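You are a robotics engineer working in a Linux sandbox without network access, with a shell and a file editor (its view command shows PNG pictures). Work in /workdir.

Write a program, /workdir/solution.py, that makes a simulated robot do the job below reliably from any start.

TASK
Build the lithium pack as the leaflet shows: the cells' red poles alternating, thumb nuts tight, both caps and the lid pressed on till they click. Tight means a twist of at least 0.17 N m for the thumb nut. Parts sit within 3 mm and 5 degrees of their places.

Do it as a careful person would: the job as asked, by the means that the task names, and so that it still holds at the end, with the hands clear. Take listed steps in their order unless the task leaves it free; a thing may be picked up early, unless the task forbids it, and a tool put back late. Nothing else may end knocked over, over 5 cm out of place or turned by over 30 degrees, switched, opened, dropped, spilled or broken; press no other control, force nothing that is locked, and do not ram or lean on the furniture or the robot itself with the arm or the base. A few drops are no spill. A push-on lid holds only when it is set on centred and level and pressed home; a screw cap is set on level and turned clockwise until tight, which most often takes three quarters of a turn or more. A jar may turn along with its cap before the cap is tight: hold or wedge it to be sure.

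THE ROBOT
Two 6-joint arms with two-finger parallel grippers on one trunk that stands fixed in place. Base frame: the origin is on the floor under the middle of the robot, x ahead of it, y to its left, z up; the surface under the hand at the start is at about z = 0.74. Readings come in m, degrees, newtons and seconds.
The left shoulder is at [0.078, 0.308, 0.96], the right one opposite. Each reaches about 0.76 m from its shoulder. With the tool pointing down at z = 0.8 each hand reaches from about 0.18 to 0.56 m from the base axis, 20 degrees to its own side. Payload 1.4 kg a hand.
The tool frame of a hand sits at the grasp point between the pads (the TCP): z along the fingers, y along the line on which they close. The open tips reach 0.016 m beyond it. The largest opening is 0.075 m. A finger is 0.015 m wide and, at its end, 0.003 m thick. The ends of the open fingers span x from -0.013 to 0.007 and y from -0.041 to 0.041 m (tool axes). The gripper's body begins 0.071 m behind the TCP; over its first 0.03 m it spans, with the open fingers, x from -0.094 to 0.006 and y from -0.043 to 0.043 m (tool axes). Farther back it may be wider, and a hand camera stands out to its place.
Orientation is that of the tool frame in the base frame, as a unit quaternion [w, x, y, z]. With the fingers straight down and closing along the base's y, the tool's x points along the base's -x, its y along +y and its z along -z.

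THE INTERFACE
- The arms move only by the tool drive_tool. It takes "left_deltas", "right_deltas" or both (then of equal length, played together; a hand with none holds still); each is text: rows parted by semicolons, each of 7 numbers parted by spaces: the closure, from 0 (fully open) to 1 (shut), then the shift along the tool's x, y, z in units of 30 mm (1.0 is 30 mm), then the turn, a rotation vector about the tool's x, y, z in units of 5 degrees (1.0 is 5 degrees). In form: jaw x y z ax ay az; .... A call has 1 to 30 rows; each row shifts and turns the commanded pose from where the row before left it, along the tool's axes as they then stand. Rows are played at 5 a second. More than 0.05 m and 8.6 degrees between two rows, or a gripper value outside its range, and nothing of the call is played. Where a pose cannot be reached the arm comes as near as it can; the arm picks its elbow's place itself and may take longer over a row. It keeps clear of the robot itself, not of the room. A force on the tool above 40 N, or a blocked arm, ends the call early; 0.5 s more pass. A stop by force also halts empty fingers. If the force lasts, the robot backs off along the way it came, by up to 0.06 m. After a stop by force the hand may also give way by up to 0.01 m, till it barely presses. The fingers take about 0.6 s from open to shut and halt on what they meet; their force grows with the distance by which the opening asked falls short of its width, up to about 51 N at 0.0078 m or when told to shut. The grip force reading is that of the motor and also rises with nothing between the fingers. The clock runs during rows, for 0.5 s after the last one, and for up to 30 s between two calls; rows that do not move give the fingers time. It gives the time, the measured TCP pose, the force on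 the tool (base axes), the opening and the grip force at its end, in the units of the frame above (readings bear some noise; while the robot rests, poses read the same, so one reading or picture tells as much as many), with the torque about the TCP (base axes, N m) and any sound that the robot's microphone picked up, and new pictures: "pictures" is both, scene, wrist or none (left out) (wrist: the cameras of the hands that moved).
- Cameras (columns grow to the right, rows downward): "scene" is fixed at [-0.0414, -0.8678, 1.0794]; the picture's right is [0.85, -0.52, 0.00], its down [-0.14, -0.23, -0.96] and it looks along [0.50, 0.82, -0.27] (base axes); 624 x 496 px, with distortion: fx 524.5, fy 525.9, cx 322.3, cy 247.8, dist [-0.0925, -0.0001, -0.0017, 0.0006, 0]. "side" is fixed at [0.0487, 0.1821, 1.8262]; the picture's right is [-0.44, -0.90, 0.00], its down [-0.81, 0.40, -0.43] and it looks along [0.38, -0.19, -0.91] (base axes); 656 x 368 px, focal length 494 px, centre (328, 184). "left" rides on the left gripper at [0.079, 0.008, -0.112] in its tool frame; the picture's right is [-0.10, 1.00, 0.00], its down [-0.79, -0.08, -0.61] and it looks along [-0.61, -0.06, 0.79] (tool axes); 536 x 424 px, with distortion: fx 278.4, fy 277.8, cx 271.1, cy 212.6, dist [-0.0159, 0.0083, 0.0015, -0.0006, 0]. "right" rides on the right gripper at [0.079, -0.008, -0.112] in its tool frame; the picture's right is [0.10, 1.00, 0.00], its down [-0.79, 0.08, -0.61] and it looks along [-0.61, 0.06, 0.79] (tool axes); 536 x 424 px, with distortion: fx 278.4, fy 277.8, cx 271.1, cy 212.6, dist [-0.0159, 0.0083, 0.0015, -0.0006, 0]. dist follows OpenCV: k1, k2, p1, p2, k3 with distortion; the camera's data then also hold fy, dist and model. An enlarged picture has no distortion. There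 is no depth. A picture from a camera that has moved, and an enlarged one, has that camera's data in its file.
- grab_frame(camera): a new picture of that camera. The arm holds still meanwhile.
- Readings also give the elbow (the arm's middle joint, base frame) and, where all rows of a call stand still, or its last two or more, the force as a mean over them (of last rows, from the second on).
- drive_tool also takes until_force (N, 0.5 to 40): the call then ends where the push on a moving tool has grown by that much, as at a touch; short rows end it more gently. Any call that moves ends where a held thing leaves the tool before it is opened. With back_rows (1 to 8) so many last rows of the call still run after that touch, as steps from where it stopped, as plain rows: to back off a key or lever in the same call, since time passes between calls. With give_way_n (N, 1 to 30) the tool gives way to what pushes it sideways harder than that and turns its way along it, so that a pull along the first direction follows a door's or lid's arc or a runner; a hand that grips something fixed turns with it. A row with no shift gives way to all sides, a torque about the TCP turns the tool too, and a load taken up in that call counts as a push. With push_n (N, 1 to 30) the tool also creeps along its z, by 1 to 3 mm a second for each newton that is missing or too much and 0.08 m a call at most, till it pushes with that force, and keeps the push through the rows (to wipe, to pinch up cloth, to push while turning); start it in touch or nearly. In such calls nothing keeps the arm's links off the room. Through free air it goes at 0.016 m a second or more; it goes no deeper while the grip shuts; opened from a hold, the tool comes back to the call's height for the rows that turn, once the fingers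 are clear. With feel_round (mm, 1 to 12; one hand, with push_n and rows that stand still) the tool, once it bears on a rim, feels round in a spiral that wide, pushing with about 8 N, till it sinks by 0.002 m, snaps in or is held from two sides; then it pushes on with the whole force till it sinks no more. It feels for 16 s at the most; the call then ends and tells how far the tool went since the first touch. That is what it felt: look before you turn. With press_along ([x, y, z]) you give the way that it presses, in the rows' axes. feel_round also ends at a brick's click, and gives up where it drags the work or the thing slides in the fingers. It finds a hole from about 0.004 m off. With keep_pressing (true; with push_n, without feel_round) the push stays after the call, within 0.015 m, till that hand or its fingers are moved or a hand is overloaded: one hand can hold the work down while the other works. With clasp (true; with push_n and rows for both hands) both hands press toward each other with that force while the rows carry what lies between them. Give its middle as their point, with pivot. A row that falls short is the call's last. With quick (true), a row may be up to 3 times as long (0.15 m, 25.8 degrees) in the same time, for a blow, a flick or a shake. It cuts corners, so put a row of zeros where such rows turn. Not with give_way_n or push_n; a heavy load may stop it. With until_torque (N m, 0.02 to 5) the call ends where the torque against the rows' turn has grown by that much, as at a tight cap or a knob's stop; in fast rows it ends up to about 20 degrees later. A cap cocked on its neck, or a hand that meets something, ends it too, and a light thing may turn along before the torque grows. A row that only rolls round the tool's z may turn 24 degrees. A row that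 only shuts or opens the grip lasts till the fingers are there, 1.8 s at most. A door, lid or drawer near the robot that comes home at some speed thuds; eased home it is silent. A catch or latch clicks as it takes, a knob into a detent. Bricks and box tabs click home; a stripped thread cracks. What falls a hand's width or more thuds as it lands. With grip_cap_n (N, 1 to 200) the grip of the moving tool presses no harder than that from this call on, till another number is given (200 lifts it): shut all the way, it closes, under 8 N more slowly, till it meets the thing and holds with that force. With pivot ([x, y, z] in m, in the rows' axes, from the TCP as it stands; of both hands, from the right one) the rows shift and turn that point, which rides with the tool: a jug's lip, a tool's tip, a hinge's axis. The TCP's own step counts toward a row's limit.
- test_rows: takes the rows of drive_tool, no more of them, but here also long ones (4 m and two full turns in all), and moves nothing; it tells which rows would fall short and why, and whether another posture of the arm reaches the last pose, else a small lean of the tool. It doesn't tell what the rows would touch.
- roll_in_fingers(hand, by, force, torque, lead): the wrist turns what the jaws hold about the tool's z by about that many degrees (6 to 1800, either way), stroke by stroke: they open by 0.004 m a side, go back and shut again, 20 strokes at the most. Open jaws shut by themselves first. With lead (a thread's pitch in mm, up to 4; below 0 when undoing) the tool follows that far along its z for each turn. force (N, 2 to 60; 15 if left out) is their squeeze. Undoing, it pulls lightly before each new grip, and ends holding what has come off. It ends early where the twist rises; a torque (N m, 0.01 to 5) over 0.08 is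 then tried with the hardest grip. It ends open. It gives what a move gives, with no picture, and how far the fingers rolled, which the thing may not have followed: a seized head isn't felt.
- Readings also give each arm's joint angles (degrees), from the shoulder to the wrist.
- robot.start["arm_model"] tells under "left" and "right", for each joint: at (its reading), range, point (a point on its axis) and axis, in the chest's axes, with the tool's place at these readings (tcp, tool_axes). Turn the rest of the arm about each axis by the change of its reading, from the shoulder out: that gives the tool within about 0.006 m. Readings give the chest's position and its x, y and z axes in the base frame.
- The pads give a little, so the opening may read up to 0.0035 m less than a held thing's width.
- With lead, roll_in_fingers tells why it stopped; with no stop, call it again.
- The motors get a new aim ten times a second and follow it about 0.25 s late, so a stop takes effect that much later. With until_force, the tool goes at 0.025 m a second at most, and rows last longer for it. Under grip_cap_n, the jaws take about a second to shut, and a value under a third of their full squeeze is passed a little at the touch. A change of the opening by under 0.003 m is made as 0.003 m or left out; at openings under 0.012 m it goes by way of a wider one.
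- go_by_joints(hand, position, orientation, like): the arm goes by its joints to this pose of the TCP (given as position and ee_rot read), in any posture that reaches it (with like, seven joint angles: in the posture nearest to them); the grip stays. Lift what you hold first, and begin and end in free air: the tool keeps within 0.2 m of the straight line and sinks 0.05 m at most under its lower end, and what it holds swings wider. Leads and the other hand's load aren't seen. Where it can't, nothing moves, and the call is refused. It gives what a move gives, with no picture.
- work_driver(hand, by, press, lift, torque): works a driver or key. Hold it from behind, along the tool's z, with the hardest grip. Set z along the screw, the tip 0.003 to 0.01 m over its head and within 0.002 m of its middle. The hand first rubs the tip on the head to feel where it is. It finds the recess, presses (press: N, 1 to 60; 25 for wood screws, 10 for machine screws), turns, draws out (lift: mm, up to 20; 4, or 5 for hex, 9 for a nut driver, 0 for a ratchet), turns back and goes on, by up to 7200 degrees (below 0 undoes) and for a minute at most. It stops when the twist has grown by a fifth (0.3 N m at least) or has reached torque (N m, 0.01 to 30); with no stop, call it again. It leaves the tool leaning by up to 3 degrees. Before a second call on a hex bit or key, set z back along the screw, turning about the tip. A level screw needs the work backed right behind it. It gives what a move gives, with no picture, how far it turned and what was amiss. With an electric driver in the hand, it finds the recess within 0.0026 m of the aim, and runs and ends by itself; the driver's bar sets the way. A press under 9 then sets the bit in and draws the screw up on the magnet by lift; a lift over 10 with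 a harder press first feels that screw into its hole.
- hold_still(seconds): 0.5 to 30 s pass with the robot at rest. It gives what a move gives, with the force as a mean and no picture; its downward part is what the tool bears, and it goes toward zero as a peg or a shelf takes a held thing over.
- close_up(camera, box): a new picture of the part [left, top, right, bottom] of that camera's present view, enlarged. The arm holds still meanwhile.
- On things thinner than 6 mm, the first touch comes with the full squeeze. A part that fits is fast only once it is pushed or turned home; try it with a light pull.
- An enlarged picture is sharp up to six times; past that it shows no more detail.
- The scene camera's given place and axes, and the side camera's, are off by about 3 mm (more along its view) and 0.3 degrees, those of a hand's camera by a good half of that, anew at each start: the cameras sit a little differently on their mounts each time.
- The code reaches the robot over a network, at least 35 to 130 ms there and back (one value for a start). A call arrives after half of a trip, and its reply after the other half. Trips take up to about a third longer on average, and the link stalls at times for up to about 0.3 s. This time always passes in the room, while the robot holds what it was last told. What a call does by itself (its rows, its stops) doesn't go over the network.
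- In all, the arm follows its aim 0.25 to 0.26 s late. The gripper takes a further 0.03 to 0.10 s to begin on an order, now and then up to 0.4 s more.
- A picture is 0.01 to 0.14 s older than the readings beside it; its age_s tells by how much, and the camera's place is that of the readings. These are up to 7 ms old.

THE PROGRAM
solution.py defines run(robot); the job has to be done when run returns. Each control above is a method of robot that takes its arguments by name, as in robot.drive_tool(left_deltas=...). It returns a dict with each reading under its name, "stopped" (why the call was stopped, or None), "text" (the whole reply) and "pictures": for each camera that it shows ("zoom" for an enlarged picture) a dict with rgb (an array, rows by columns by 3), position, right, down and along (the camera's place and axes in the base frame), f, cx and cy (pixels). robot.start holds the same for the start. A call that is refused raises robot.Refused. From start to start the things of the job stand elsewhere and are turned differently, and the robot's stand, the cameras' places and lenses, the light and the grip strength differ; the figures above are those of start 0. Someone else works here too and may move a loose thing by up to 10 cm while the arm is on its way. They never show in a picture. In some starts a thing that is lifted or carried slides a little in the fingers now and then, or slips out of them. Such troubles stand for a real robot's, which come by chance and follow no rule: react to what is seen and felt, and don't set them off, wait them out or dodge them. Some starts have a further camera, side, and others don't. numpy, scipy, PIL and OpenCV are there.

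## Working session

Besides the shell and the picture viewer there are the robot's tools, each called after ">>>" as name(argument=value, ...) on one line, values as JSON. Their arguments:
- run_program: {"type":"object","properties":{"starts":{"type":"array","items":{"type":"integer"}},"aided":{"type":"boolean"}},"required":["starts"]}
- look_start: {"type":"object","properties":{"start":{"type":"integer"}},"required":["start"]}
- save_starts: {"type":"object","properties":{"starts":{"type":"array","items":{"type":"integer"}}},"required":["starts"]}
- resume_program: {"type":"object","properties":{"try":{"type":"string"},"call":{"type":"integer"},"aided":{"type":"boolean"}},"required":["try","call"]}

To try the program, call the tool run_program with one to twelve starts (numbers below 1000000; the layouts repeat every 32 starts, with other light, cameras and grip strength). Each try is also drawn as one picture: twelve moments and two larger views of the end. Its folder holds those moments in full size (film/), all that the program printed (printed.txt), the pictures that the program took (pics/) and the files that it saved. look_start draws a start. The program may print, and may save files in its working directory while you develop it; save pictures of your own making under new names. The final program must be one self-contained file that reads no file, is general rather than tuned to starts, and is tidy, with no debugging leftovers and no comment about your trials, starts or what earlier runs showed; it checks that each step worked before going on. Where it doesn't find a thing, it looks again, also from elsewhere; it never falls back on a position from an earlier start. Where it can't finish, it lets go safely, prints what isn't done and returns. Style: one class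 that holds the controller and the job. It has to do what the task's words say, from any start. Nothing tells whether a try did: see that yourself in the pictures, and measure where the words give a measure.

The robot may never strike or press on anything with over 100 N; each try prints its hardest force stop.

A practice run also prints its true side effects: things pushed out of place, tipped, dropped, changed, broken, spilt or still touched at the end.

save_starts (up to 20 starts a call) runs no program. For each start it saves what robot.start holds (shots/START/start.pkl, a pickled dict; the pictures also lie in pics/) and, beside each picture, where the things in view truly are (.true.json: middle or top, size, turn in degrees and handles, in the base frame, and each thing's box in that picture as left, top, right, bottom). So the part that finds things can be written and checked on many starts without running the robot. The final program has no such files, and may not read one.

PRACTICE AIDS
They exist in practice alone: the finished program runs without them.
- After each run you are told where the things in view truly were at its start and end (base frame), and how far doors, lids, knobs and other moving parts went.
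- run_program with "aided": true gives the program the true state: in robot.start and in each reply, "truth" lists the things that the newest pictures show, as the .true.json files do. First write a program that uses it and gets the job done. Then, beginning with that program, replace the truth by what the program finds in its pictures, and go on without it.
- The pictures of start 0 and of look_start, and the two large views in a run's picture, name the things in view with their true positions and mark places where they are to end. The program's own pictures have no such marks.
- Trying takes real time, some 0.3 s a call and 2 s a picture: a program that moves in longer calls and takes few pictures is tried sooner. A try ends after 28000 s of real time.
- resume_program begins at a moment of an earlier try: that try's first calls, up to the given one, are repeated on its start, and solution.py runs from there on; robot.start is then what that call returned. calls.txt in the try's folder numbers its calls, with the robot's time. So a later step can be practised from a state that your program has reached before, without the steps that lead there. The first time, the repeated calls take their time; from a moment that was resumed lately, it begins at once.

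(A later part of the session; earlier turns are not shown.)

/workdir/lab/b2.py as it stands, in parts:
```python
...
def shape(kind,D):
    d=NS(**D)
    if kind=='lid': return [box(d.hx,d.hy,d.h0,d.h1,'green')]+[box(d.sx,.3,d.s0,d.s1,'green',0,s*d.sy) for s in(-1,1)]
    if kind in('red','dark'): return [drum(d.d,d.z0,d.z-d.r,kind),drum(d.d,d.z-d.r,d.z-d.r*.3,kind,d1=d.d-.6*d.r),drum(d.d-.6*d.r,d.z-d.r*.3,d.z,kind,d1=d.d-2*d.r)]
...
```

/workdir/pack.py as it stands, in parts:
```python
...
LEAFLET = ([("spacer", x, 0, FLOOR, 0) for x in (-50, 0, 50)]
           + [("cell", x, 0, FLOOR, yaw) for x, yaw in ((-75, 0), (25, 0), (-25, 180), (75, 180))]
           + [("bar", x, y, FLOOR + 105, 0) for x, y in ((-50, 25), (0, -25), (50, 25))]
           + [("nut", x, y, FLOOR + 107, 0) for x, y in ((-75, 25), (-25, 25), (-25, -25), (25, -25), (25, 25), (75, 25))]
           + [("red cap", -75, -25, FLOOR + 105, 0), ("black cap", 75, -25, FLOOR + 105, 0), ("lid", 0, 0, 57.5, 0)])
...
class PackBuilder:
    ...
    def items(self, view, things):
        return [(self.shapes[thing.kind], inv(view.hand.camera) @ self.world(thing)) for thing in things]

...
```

View /workdir/tmp/last.png

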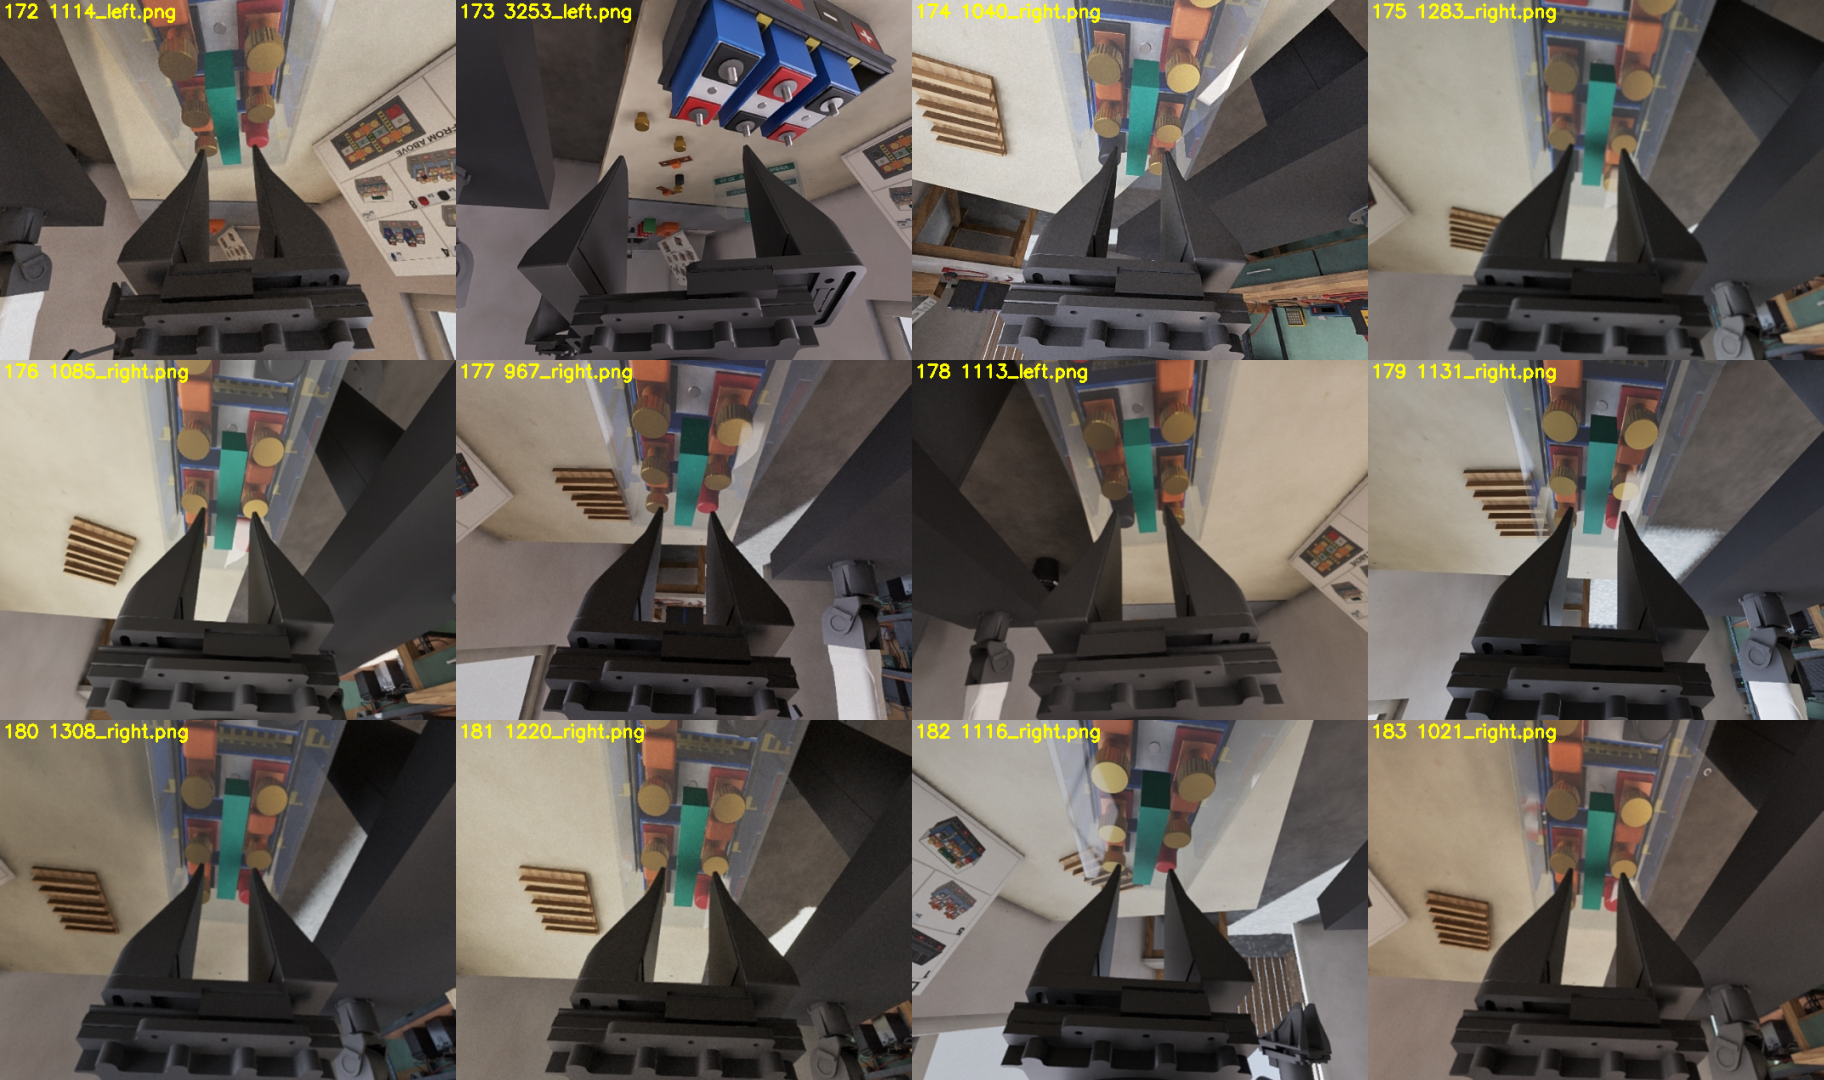

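View /workdir/tmp/drops.png

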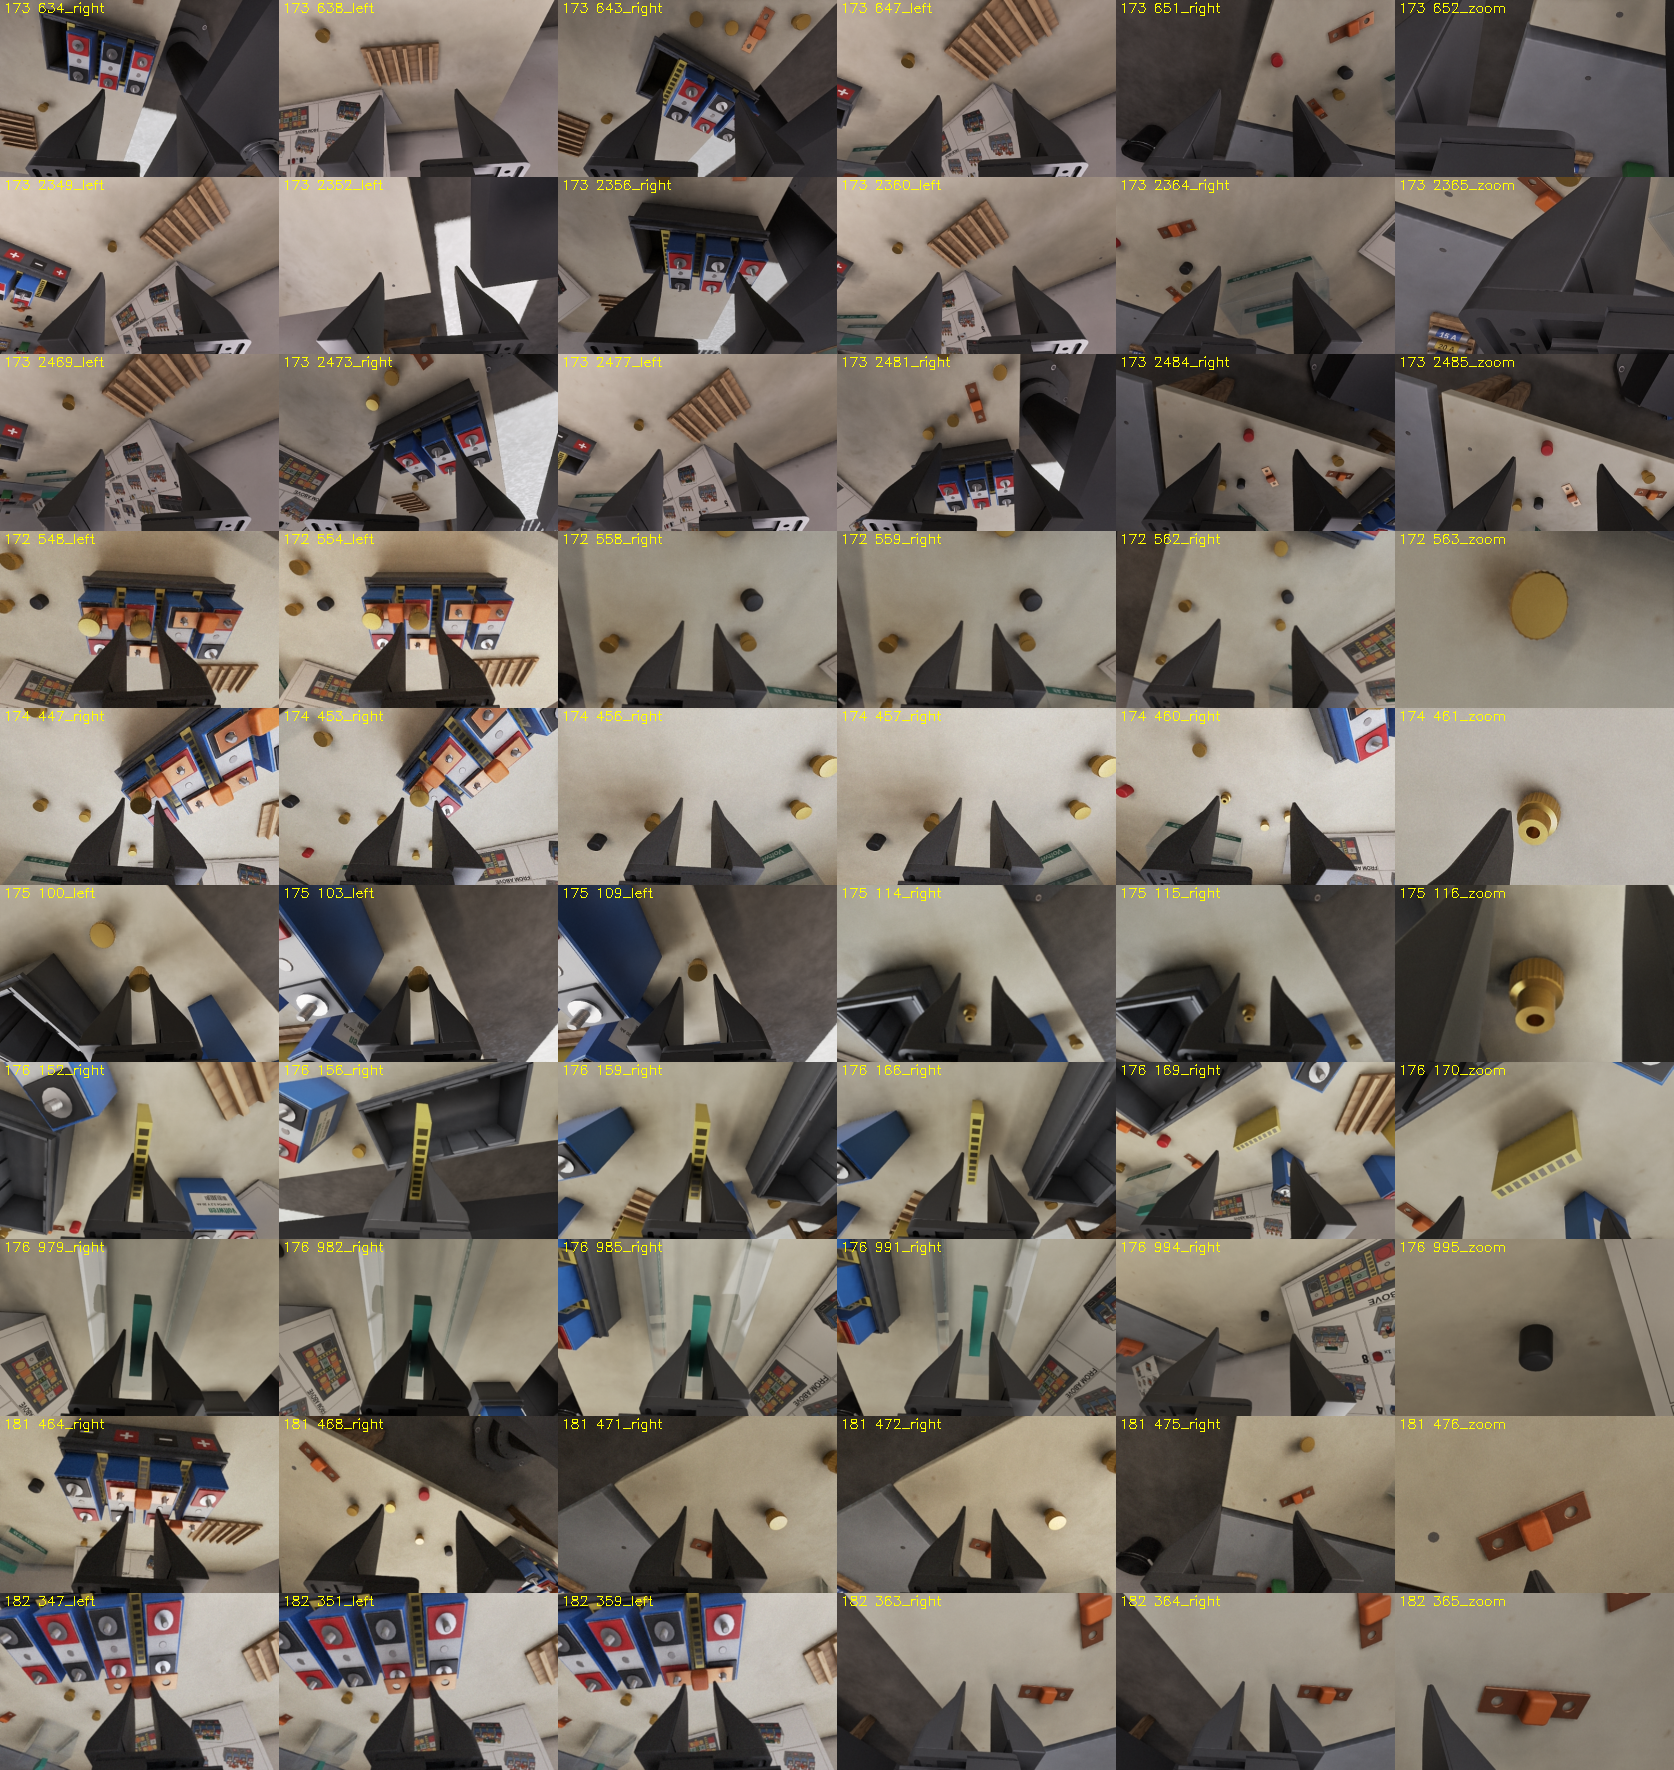

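```bash
cd /workdir; python3 - <<'EOF'
import glob,cv2,numpy as np
n=lambda f:int(f.split('/')[-1].split('_')[0])
P=[f for f in sorted(glob.glob('/workdir/runs/046_start173/pics/*.png'),key=n) if 330<n(f)<520]
T=[]
for g in P[:54]:
    im=cv2.resize(cv2.resize(cv2.imread(g),(536,424))[:340],None,fx=.38,fy=.38,interpolation=cv2.INTER_AREA); cv2.putText(im,g.split('/')[-1][:-4],(3,12),0,0.45,(0,255,255),1); T.append(im)
T+=[0*T[0]]*(-len(T)%9)
cv2.imwrite('/workdir/tmp/a.png',np.vstack([np.hstack(T[i:i+9]) for i in range(0,len(T),9)])); print(len(P))
EOF
sed -n 1,3p runs/046_start173/calls.txt
```

```text
50
1 2.2 s drive_tool
2 4.8 s drive_tool
3 8.4 s drive_tool
```

View /workdir/tmp/a.png

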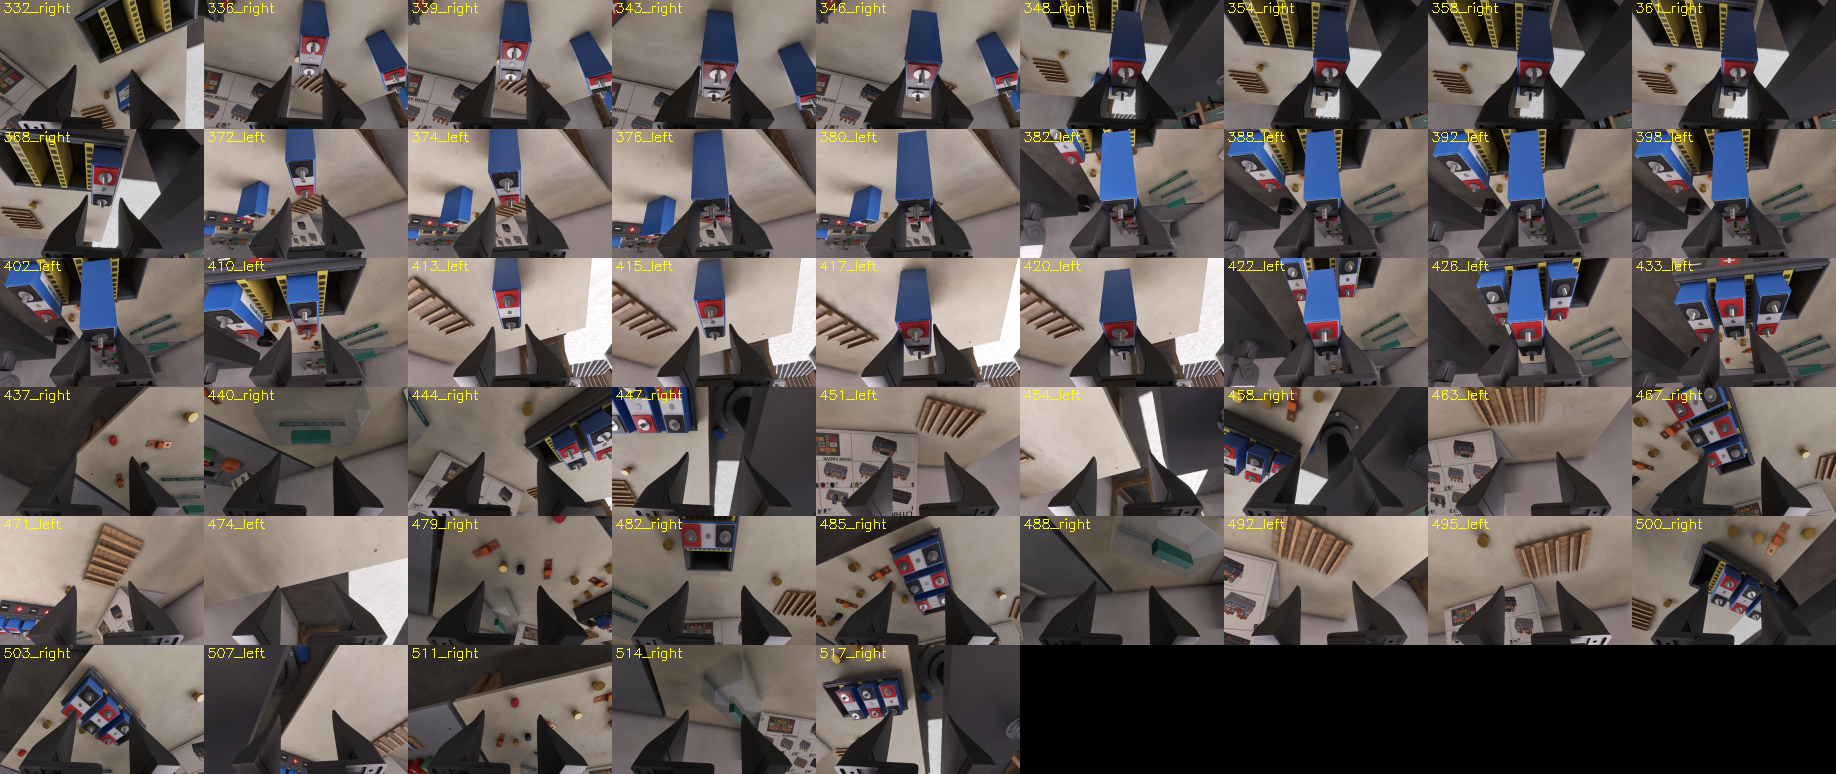

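```bash
cd /workdir; python3 - <<'EOF'
import glob,cv2,numpy as np
n=lambda f:int(f.split('/')[-1].split('_')[0])
P=[f for f in sorted(glob.glob('/workdir/runs/046_start173/pics/*.png'),key=n) if 150<n(f)<335]
T=[]
for g in P[-56:]:
    im=cv2.resize(cv2.resize(cv2.imread(g),(536,424))[:340],None,fx=.43,fy=.43,interpolation=cv2.INTER_AREA); cv2.putText(im,g.split('/')[-1][:-4],(3,12),0,0.45,(0,255,255),1); T.append(im)
T+=[0*T[0]]*(-len(T)%8)
cv2.imwrite('/workdir/tmp/a.png',np.vstack([np.hstack(T[i:i+8]) for i in range(0,len(T),8)])); print(len(P))
EOF
```

```text
48
```

View /workdir/tmp/a.png

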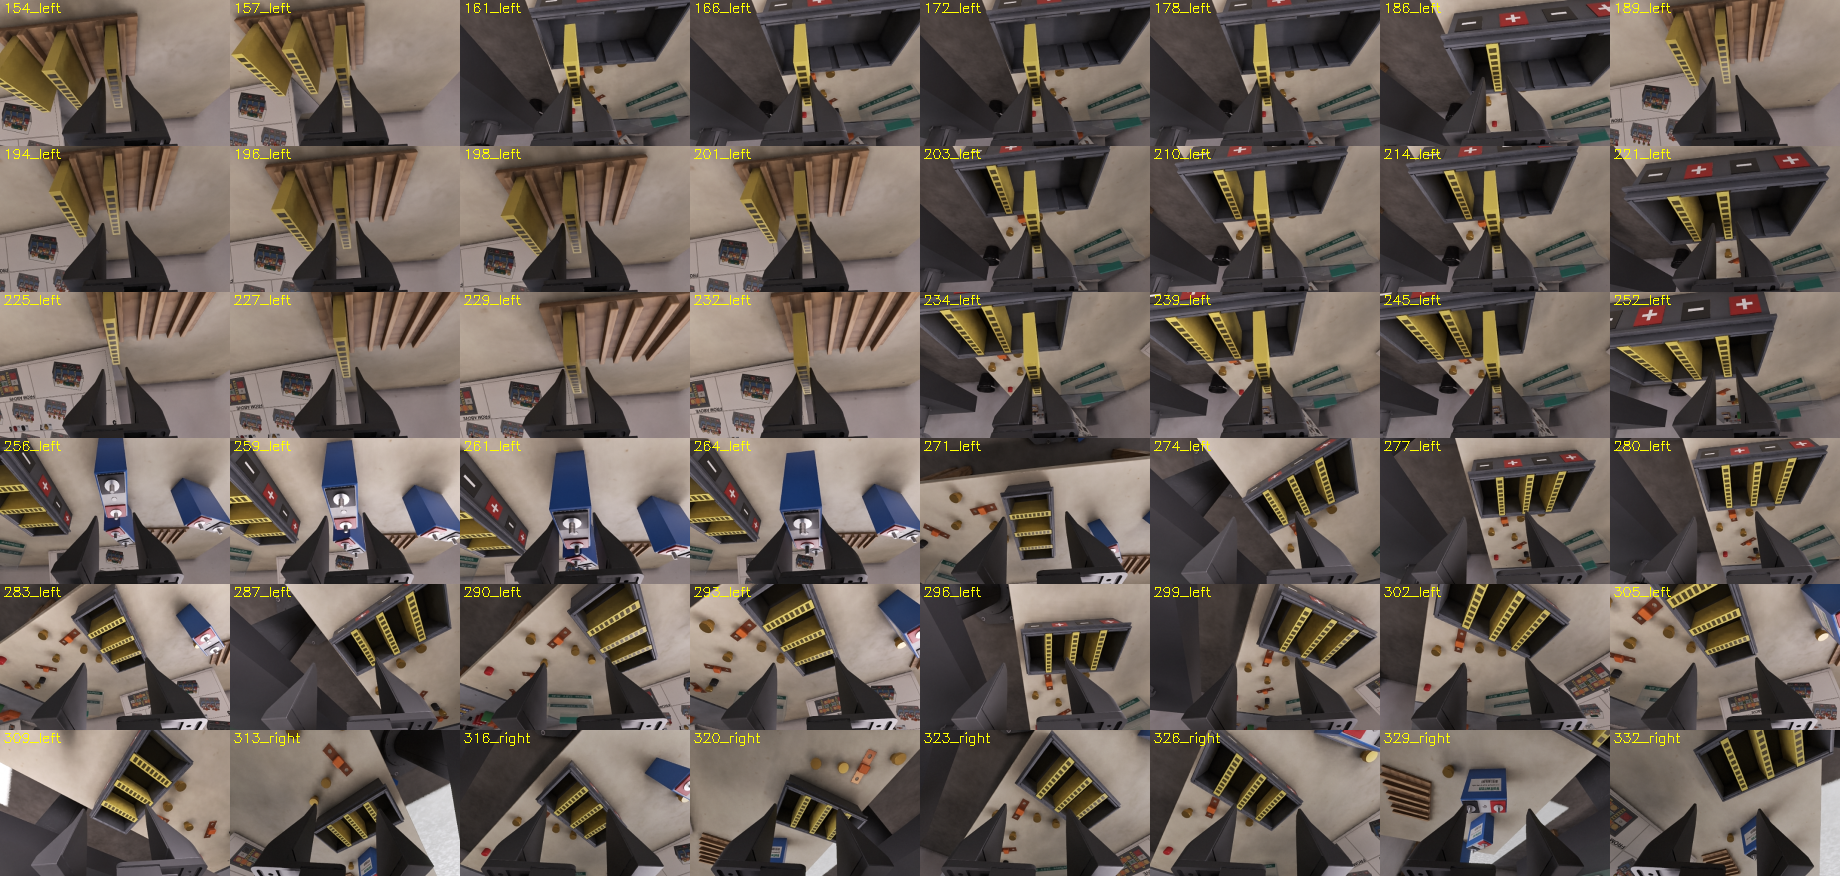

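```bash
cd /workdir; md5sum solution.py pack.py runs/046_start183/solution.py; ls runs/046_start183; sed -n 238,250p runs/046_start173/calls.txt; python3 - <<'EOF'
import glob,cv2,numpy as np
T=[]
for k in range(172,184):
    im=cv2.imread(sorted(glob.glob(f'/workdir/runs/046_start{k}/film/*.png'))[-1]); im=cv2.resize(im,(460,int(460*im.shape[0]/im.shape[1])),interpolation=cv2.INTER_AREA); cv2.putText(im,str(k),(3,20),0,0.7,(0,255,255),2); T.append(im)
h=min(t.shape[0] for t in T)
cv2.imwrite('/workdir/tmp/end.png',np.vstack([np.hstack([t[:h] for t in T[i:i+4]]) for i in range(0,12,4)]))
EOF
```

```text
a0a4aa4e902b940586cea84e6e271114  solution.py
a0a4aa4e902b940586cea84e6e271114  pack.py
a0a4aa4e902b940586cea84e6e271114  runs/046_start183/solution.py
calls.txt
film
film.png
pics
printed.txt
solution.py
238 351.8 s drive_tool
239 352.9 s drive_tool
240 353.0 s grab_frame
241 357.4 s drive_tool
242 358.2 s drive_tool
243 358.2 s grab_frame
244 360.0 s drive_tool
245 360.7 s drive_tool
246 360.8 s grab_frame
247 361.8 s drive_tool
248 362.6 s drive_tool
249 362.6 s grab_frame
250 365.7 s drive_tool
```

View /workdir/tmp/end.png

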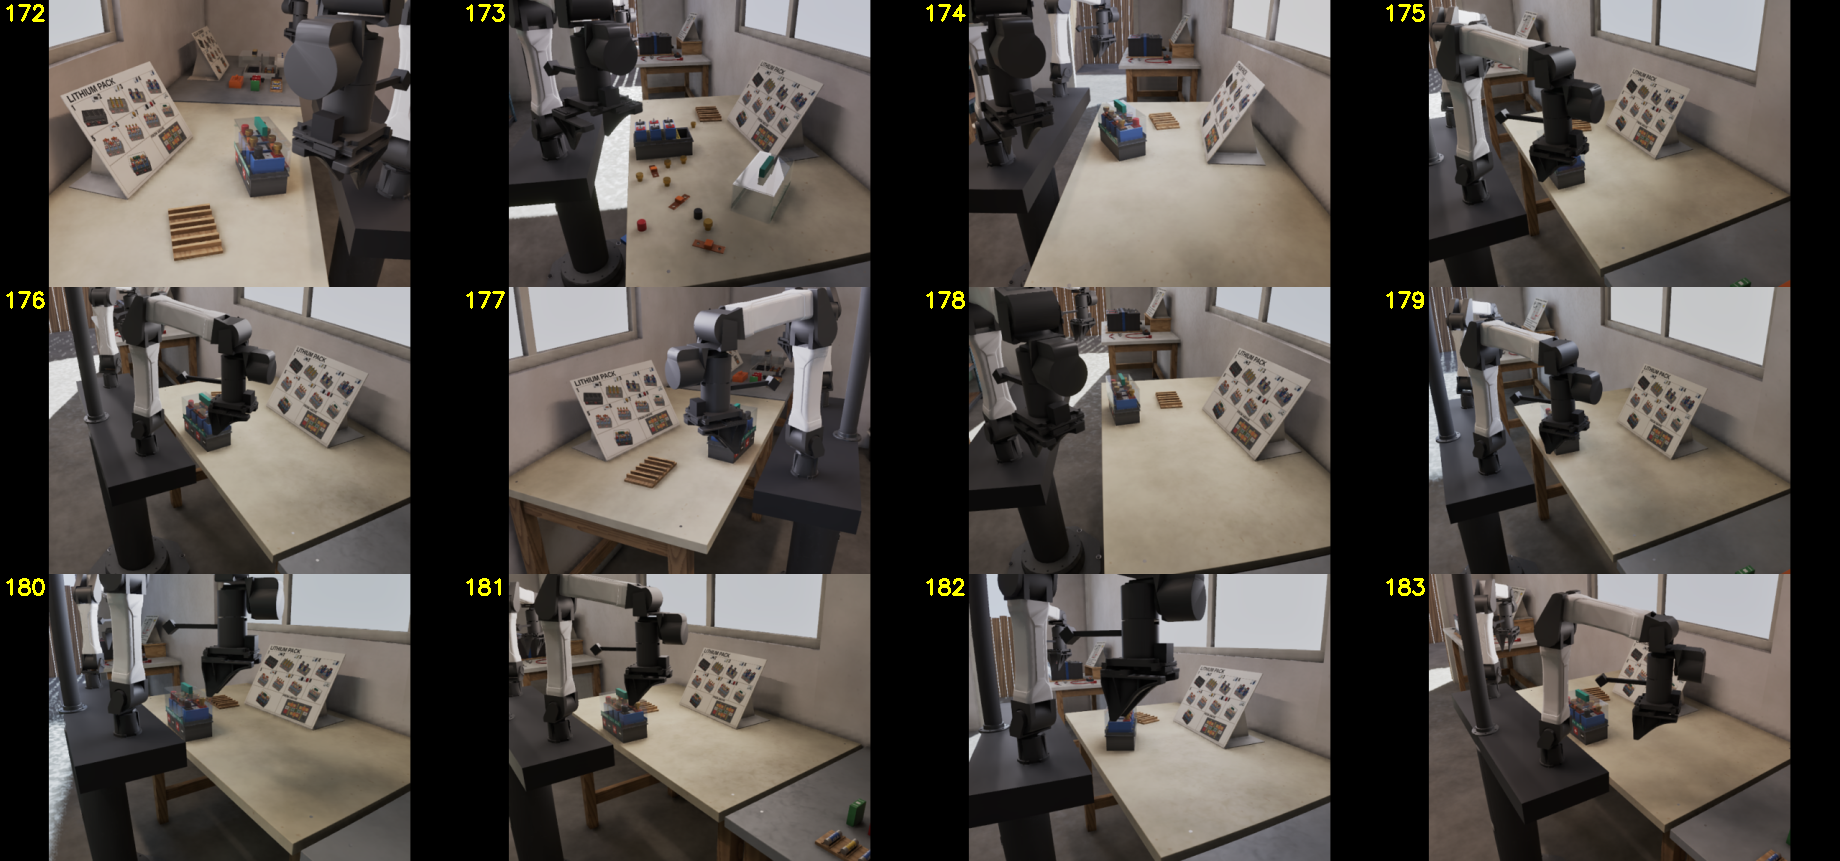

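View /workdir/runs/046_start183/film.png

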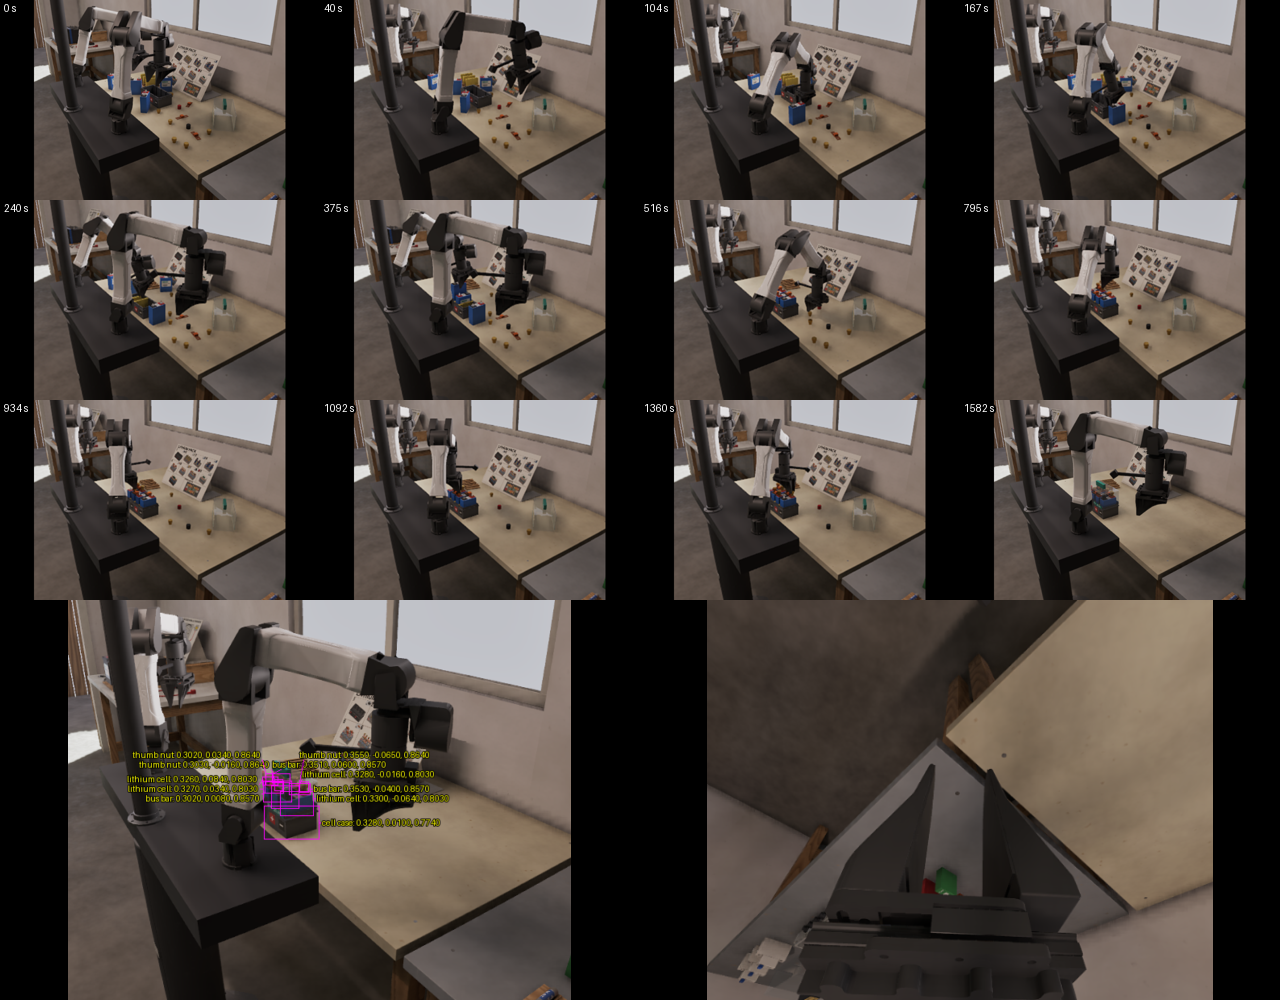

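```bash
cd /workdir; cat > t120.py <<'EOF'
import numpy as np
D={172:("348 75 108","325 146 -72;341 98 108;356 51 -72;372 3 108","364 28 -72;348 75 -72;333 122 -72","309 114 109;372 82 -73;340 18 109","348 -4;317 91;332 44;301 139;364 107"),
174:("341 20 116","330 42 116;374 -47 117;308 87 -64;352 -3 -64","341 20 116;363 -24 116;319 65 116","341 -36 -63;295 53 116;362 30 116","374 9;352 54;307 32;329 -13;285 77"),
175:("375 -80 90","376 -104 -90;375 -56 91;375 -5 -90;376 -154 91","375 -30 -90;375 -130 -90;375 -80 -89","402 -80 90;350 -30 92","350 -5;350 -105;350 -55;400 -55;351 -155"),
176:("331 -110 -85","329 -84 95;337 -185 95;325 -35 -85;332 -136 -86","335 -160 95;330 -110 -86;326 -60 -85","305 -112 -86;351 -58 94;360 -158 -84","349 -33;361 -183;357 -133;308 -137;304 -87"),
177:("338 2 -98","335 -23 -98;328 -73 82;349 76 -98;342 26 82","346 51 -98;338 2 -98;332 -48 -98","314 5 82;370 47 83;357 -51 82","373 73;353 -76;317 30;310 -19;360 -26"),
178:("388 155 -83","397 80 96;385 179 97;391 130 -84;380 230 -83","382 205 -84;389 155 -83;394 105 -84","406 207 96;364 151 97;418 107 -83","416 133;366 127;404 232;410 182;360 177"),
179:("381 1 -92","379 -75 88;384 75 -92;382 25 88;380 -23 -92","379 -49 -92;382 50 -92;381 1 -92","407 50 89;404 -50 -91;356 2 -93","407 25;357 27;404 -75;355 -23;405 -25"),
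180:("318 -80 -93","317 -106 -93;319 -55 87;314 -155 87;322 -6 -93","321 -30 -93;318 -80 -93;315 -130 87","346 -31 87;294 -79 86;340 -132 88","294 -54;291 -104;341 -106;339 -156;344 -56"),
181:("366 -93 -93","367 -69 87;362 -169 88;369 -19 -93;364 -119 -93","368 -44 -93;365 -94 -93;363 -143 -93","340 -92 -94;393 -45 88;387 -144 -93","392 -70;339 -117;389 -120;387 -170;394 -20"),
182:("384 44 -114","375 21 -114;394 66 66;415 112 -114;354 -25 67","404 89 -114;384 43 -114;364 -3 -113","361 53 -113;428 79 66;386 -12 -114","417 56;377 -35;351 31;371 76;437 102"),
183:("328 10 -89","330 -64 91;327 34 92;328 -16 -88;326 84 -89","328 -40 -89;328 10 -88;326 60 -89","353 -40 -88;302 8 91;351 60 -89","355 -65;351 85;303 -16;302 34;352 35")}
from pack import LEAFLET
for k,(c,*groups) in D.items():
    cx,cy,a=map(float,c.split()); R=np.array([[np.cos(np.radians(a)),np.sin(np.radians(a))],[-np.sin(np.radians(a)),np.cos(np.radians(a))]]); mm=deg=0
    for kind,g in zip(("cell","spacer","bar","nut"),groups):
        S=np.array([(x,y,yaw) for kk,x,y,z,yaw in LEAFLET if kk==kind],float)
        for p in g.split(';'):
            p=np.array(p.split(),float); d=np.linalg.norm(S[:,:2]-R@(p[:2]-(cx,cy)),axis=1); mm=max(mm,d.min())
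            if len(p)>2: m=360 if kind=="cell" else 180; deg=max(deg,abs((p[2]-a-S[d.argmin(),2]+m/2)%m-m/2))
    print(k,'worst %.1f mm %.0f deg'%(mm,deg))
EOF
python3 t120.py; cmp solution.py runs/046_start183/solution.py && echo same
```

```text
172 worst 1.8 mm 1 deg
174 worst 1.9 mm 1 deg
175 worst 2.0 mm 2 deg
176 worst 1.6 mm 1 deg
177 worst 1.2 mm 1 deg
178 worst 1.7 mm 1 deg
179 worst 1.2 mm 1 deg
180 worst 1.1 mm 1 deg
181 worst 1.4 mm 1 deg
182 worst 1.4 mm 1 deg
183 worst 1.9 mm 1 deg
same
```

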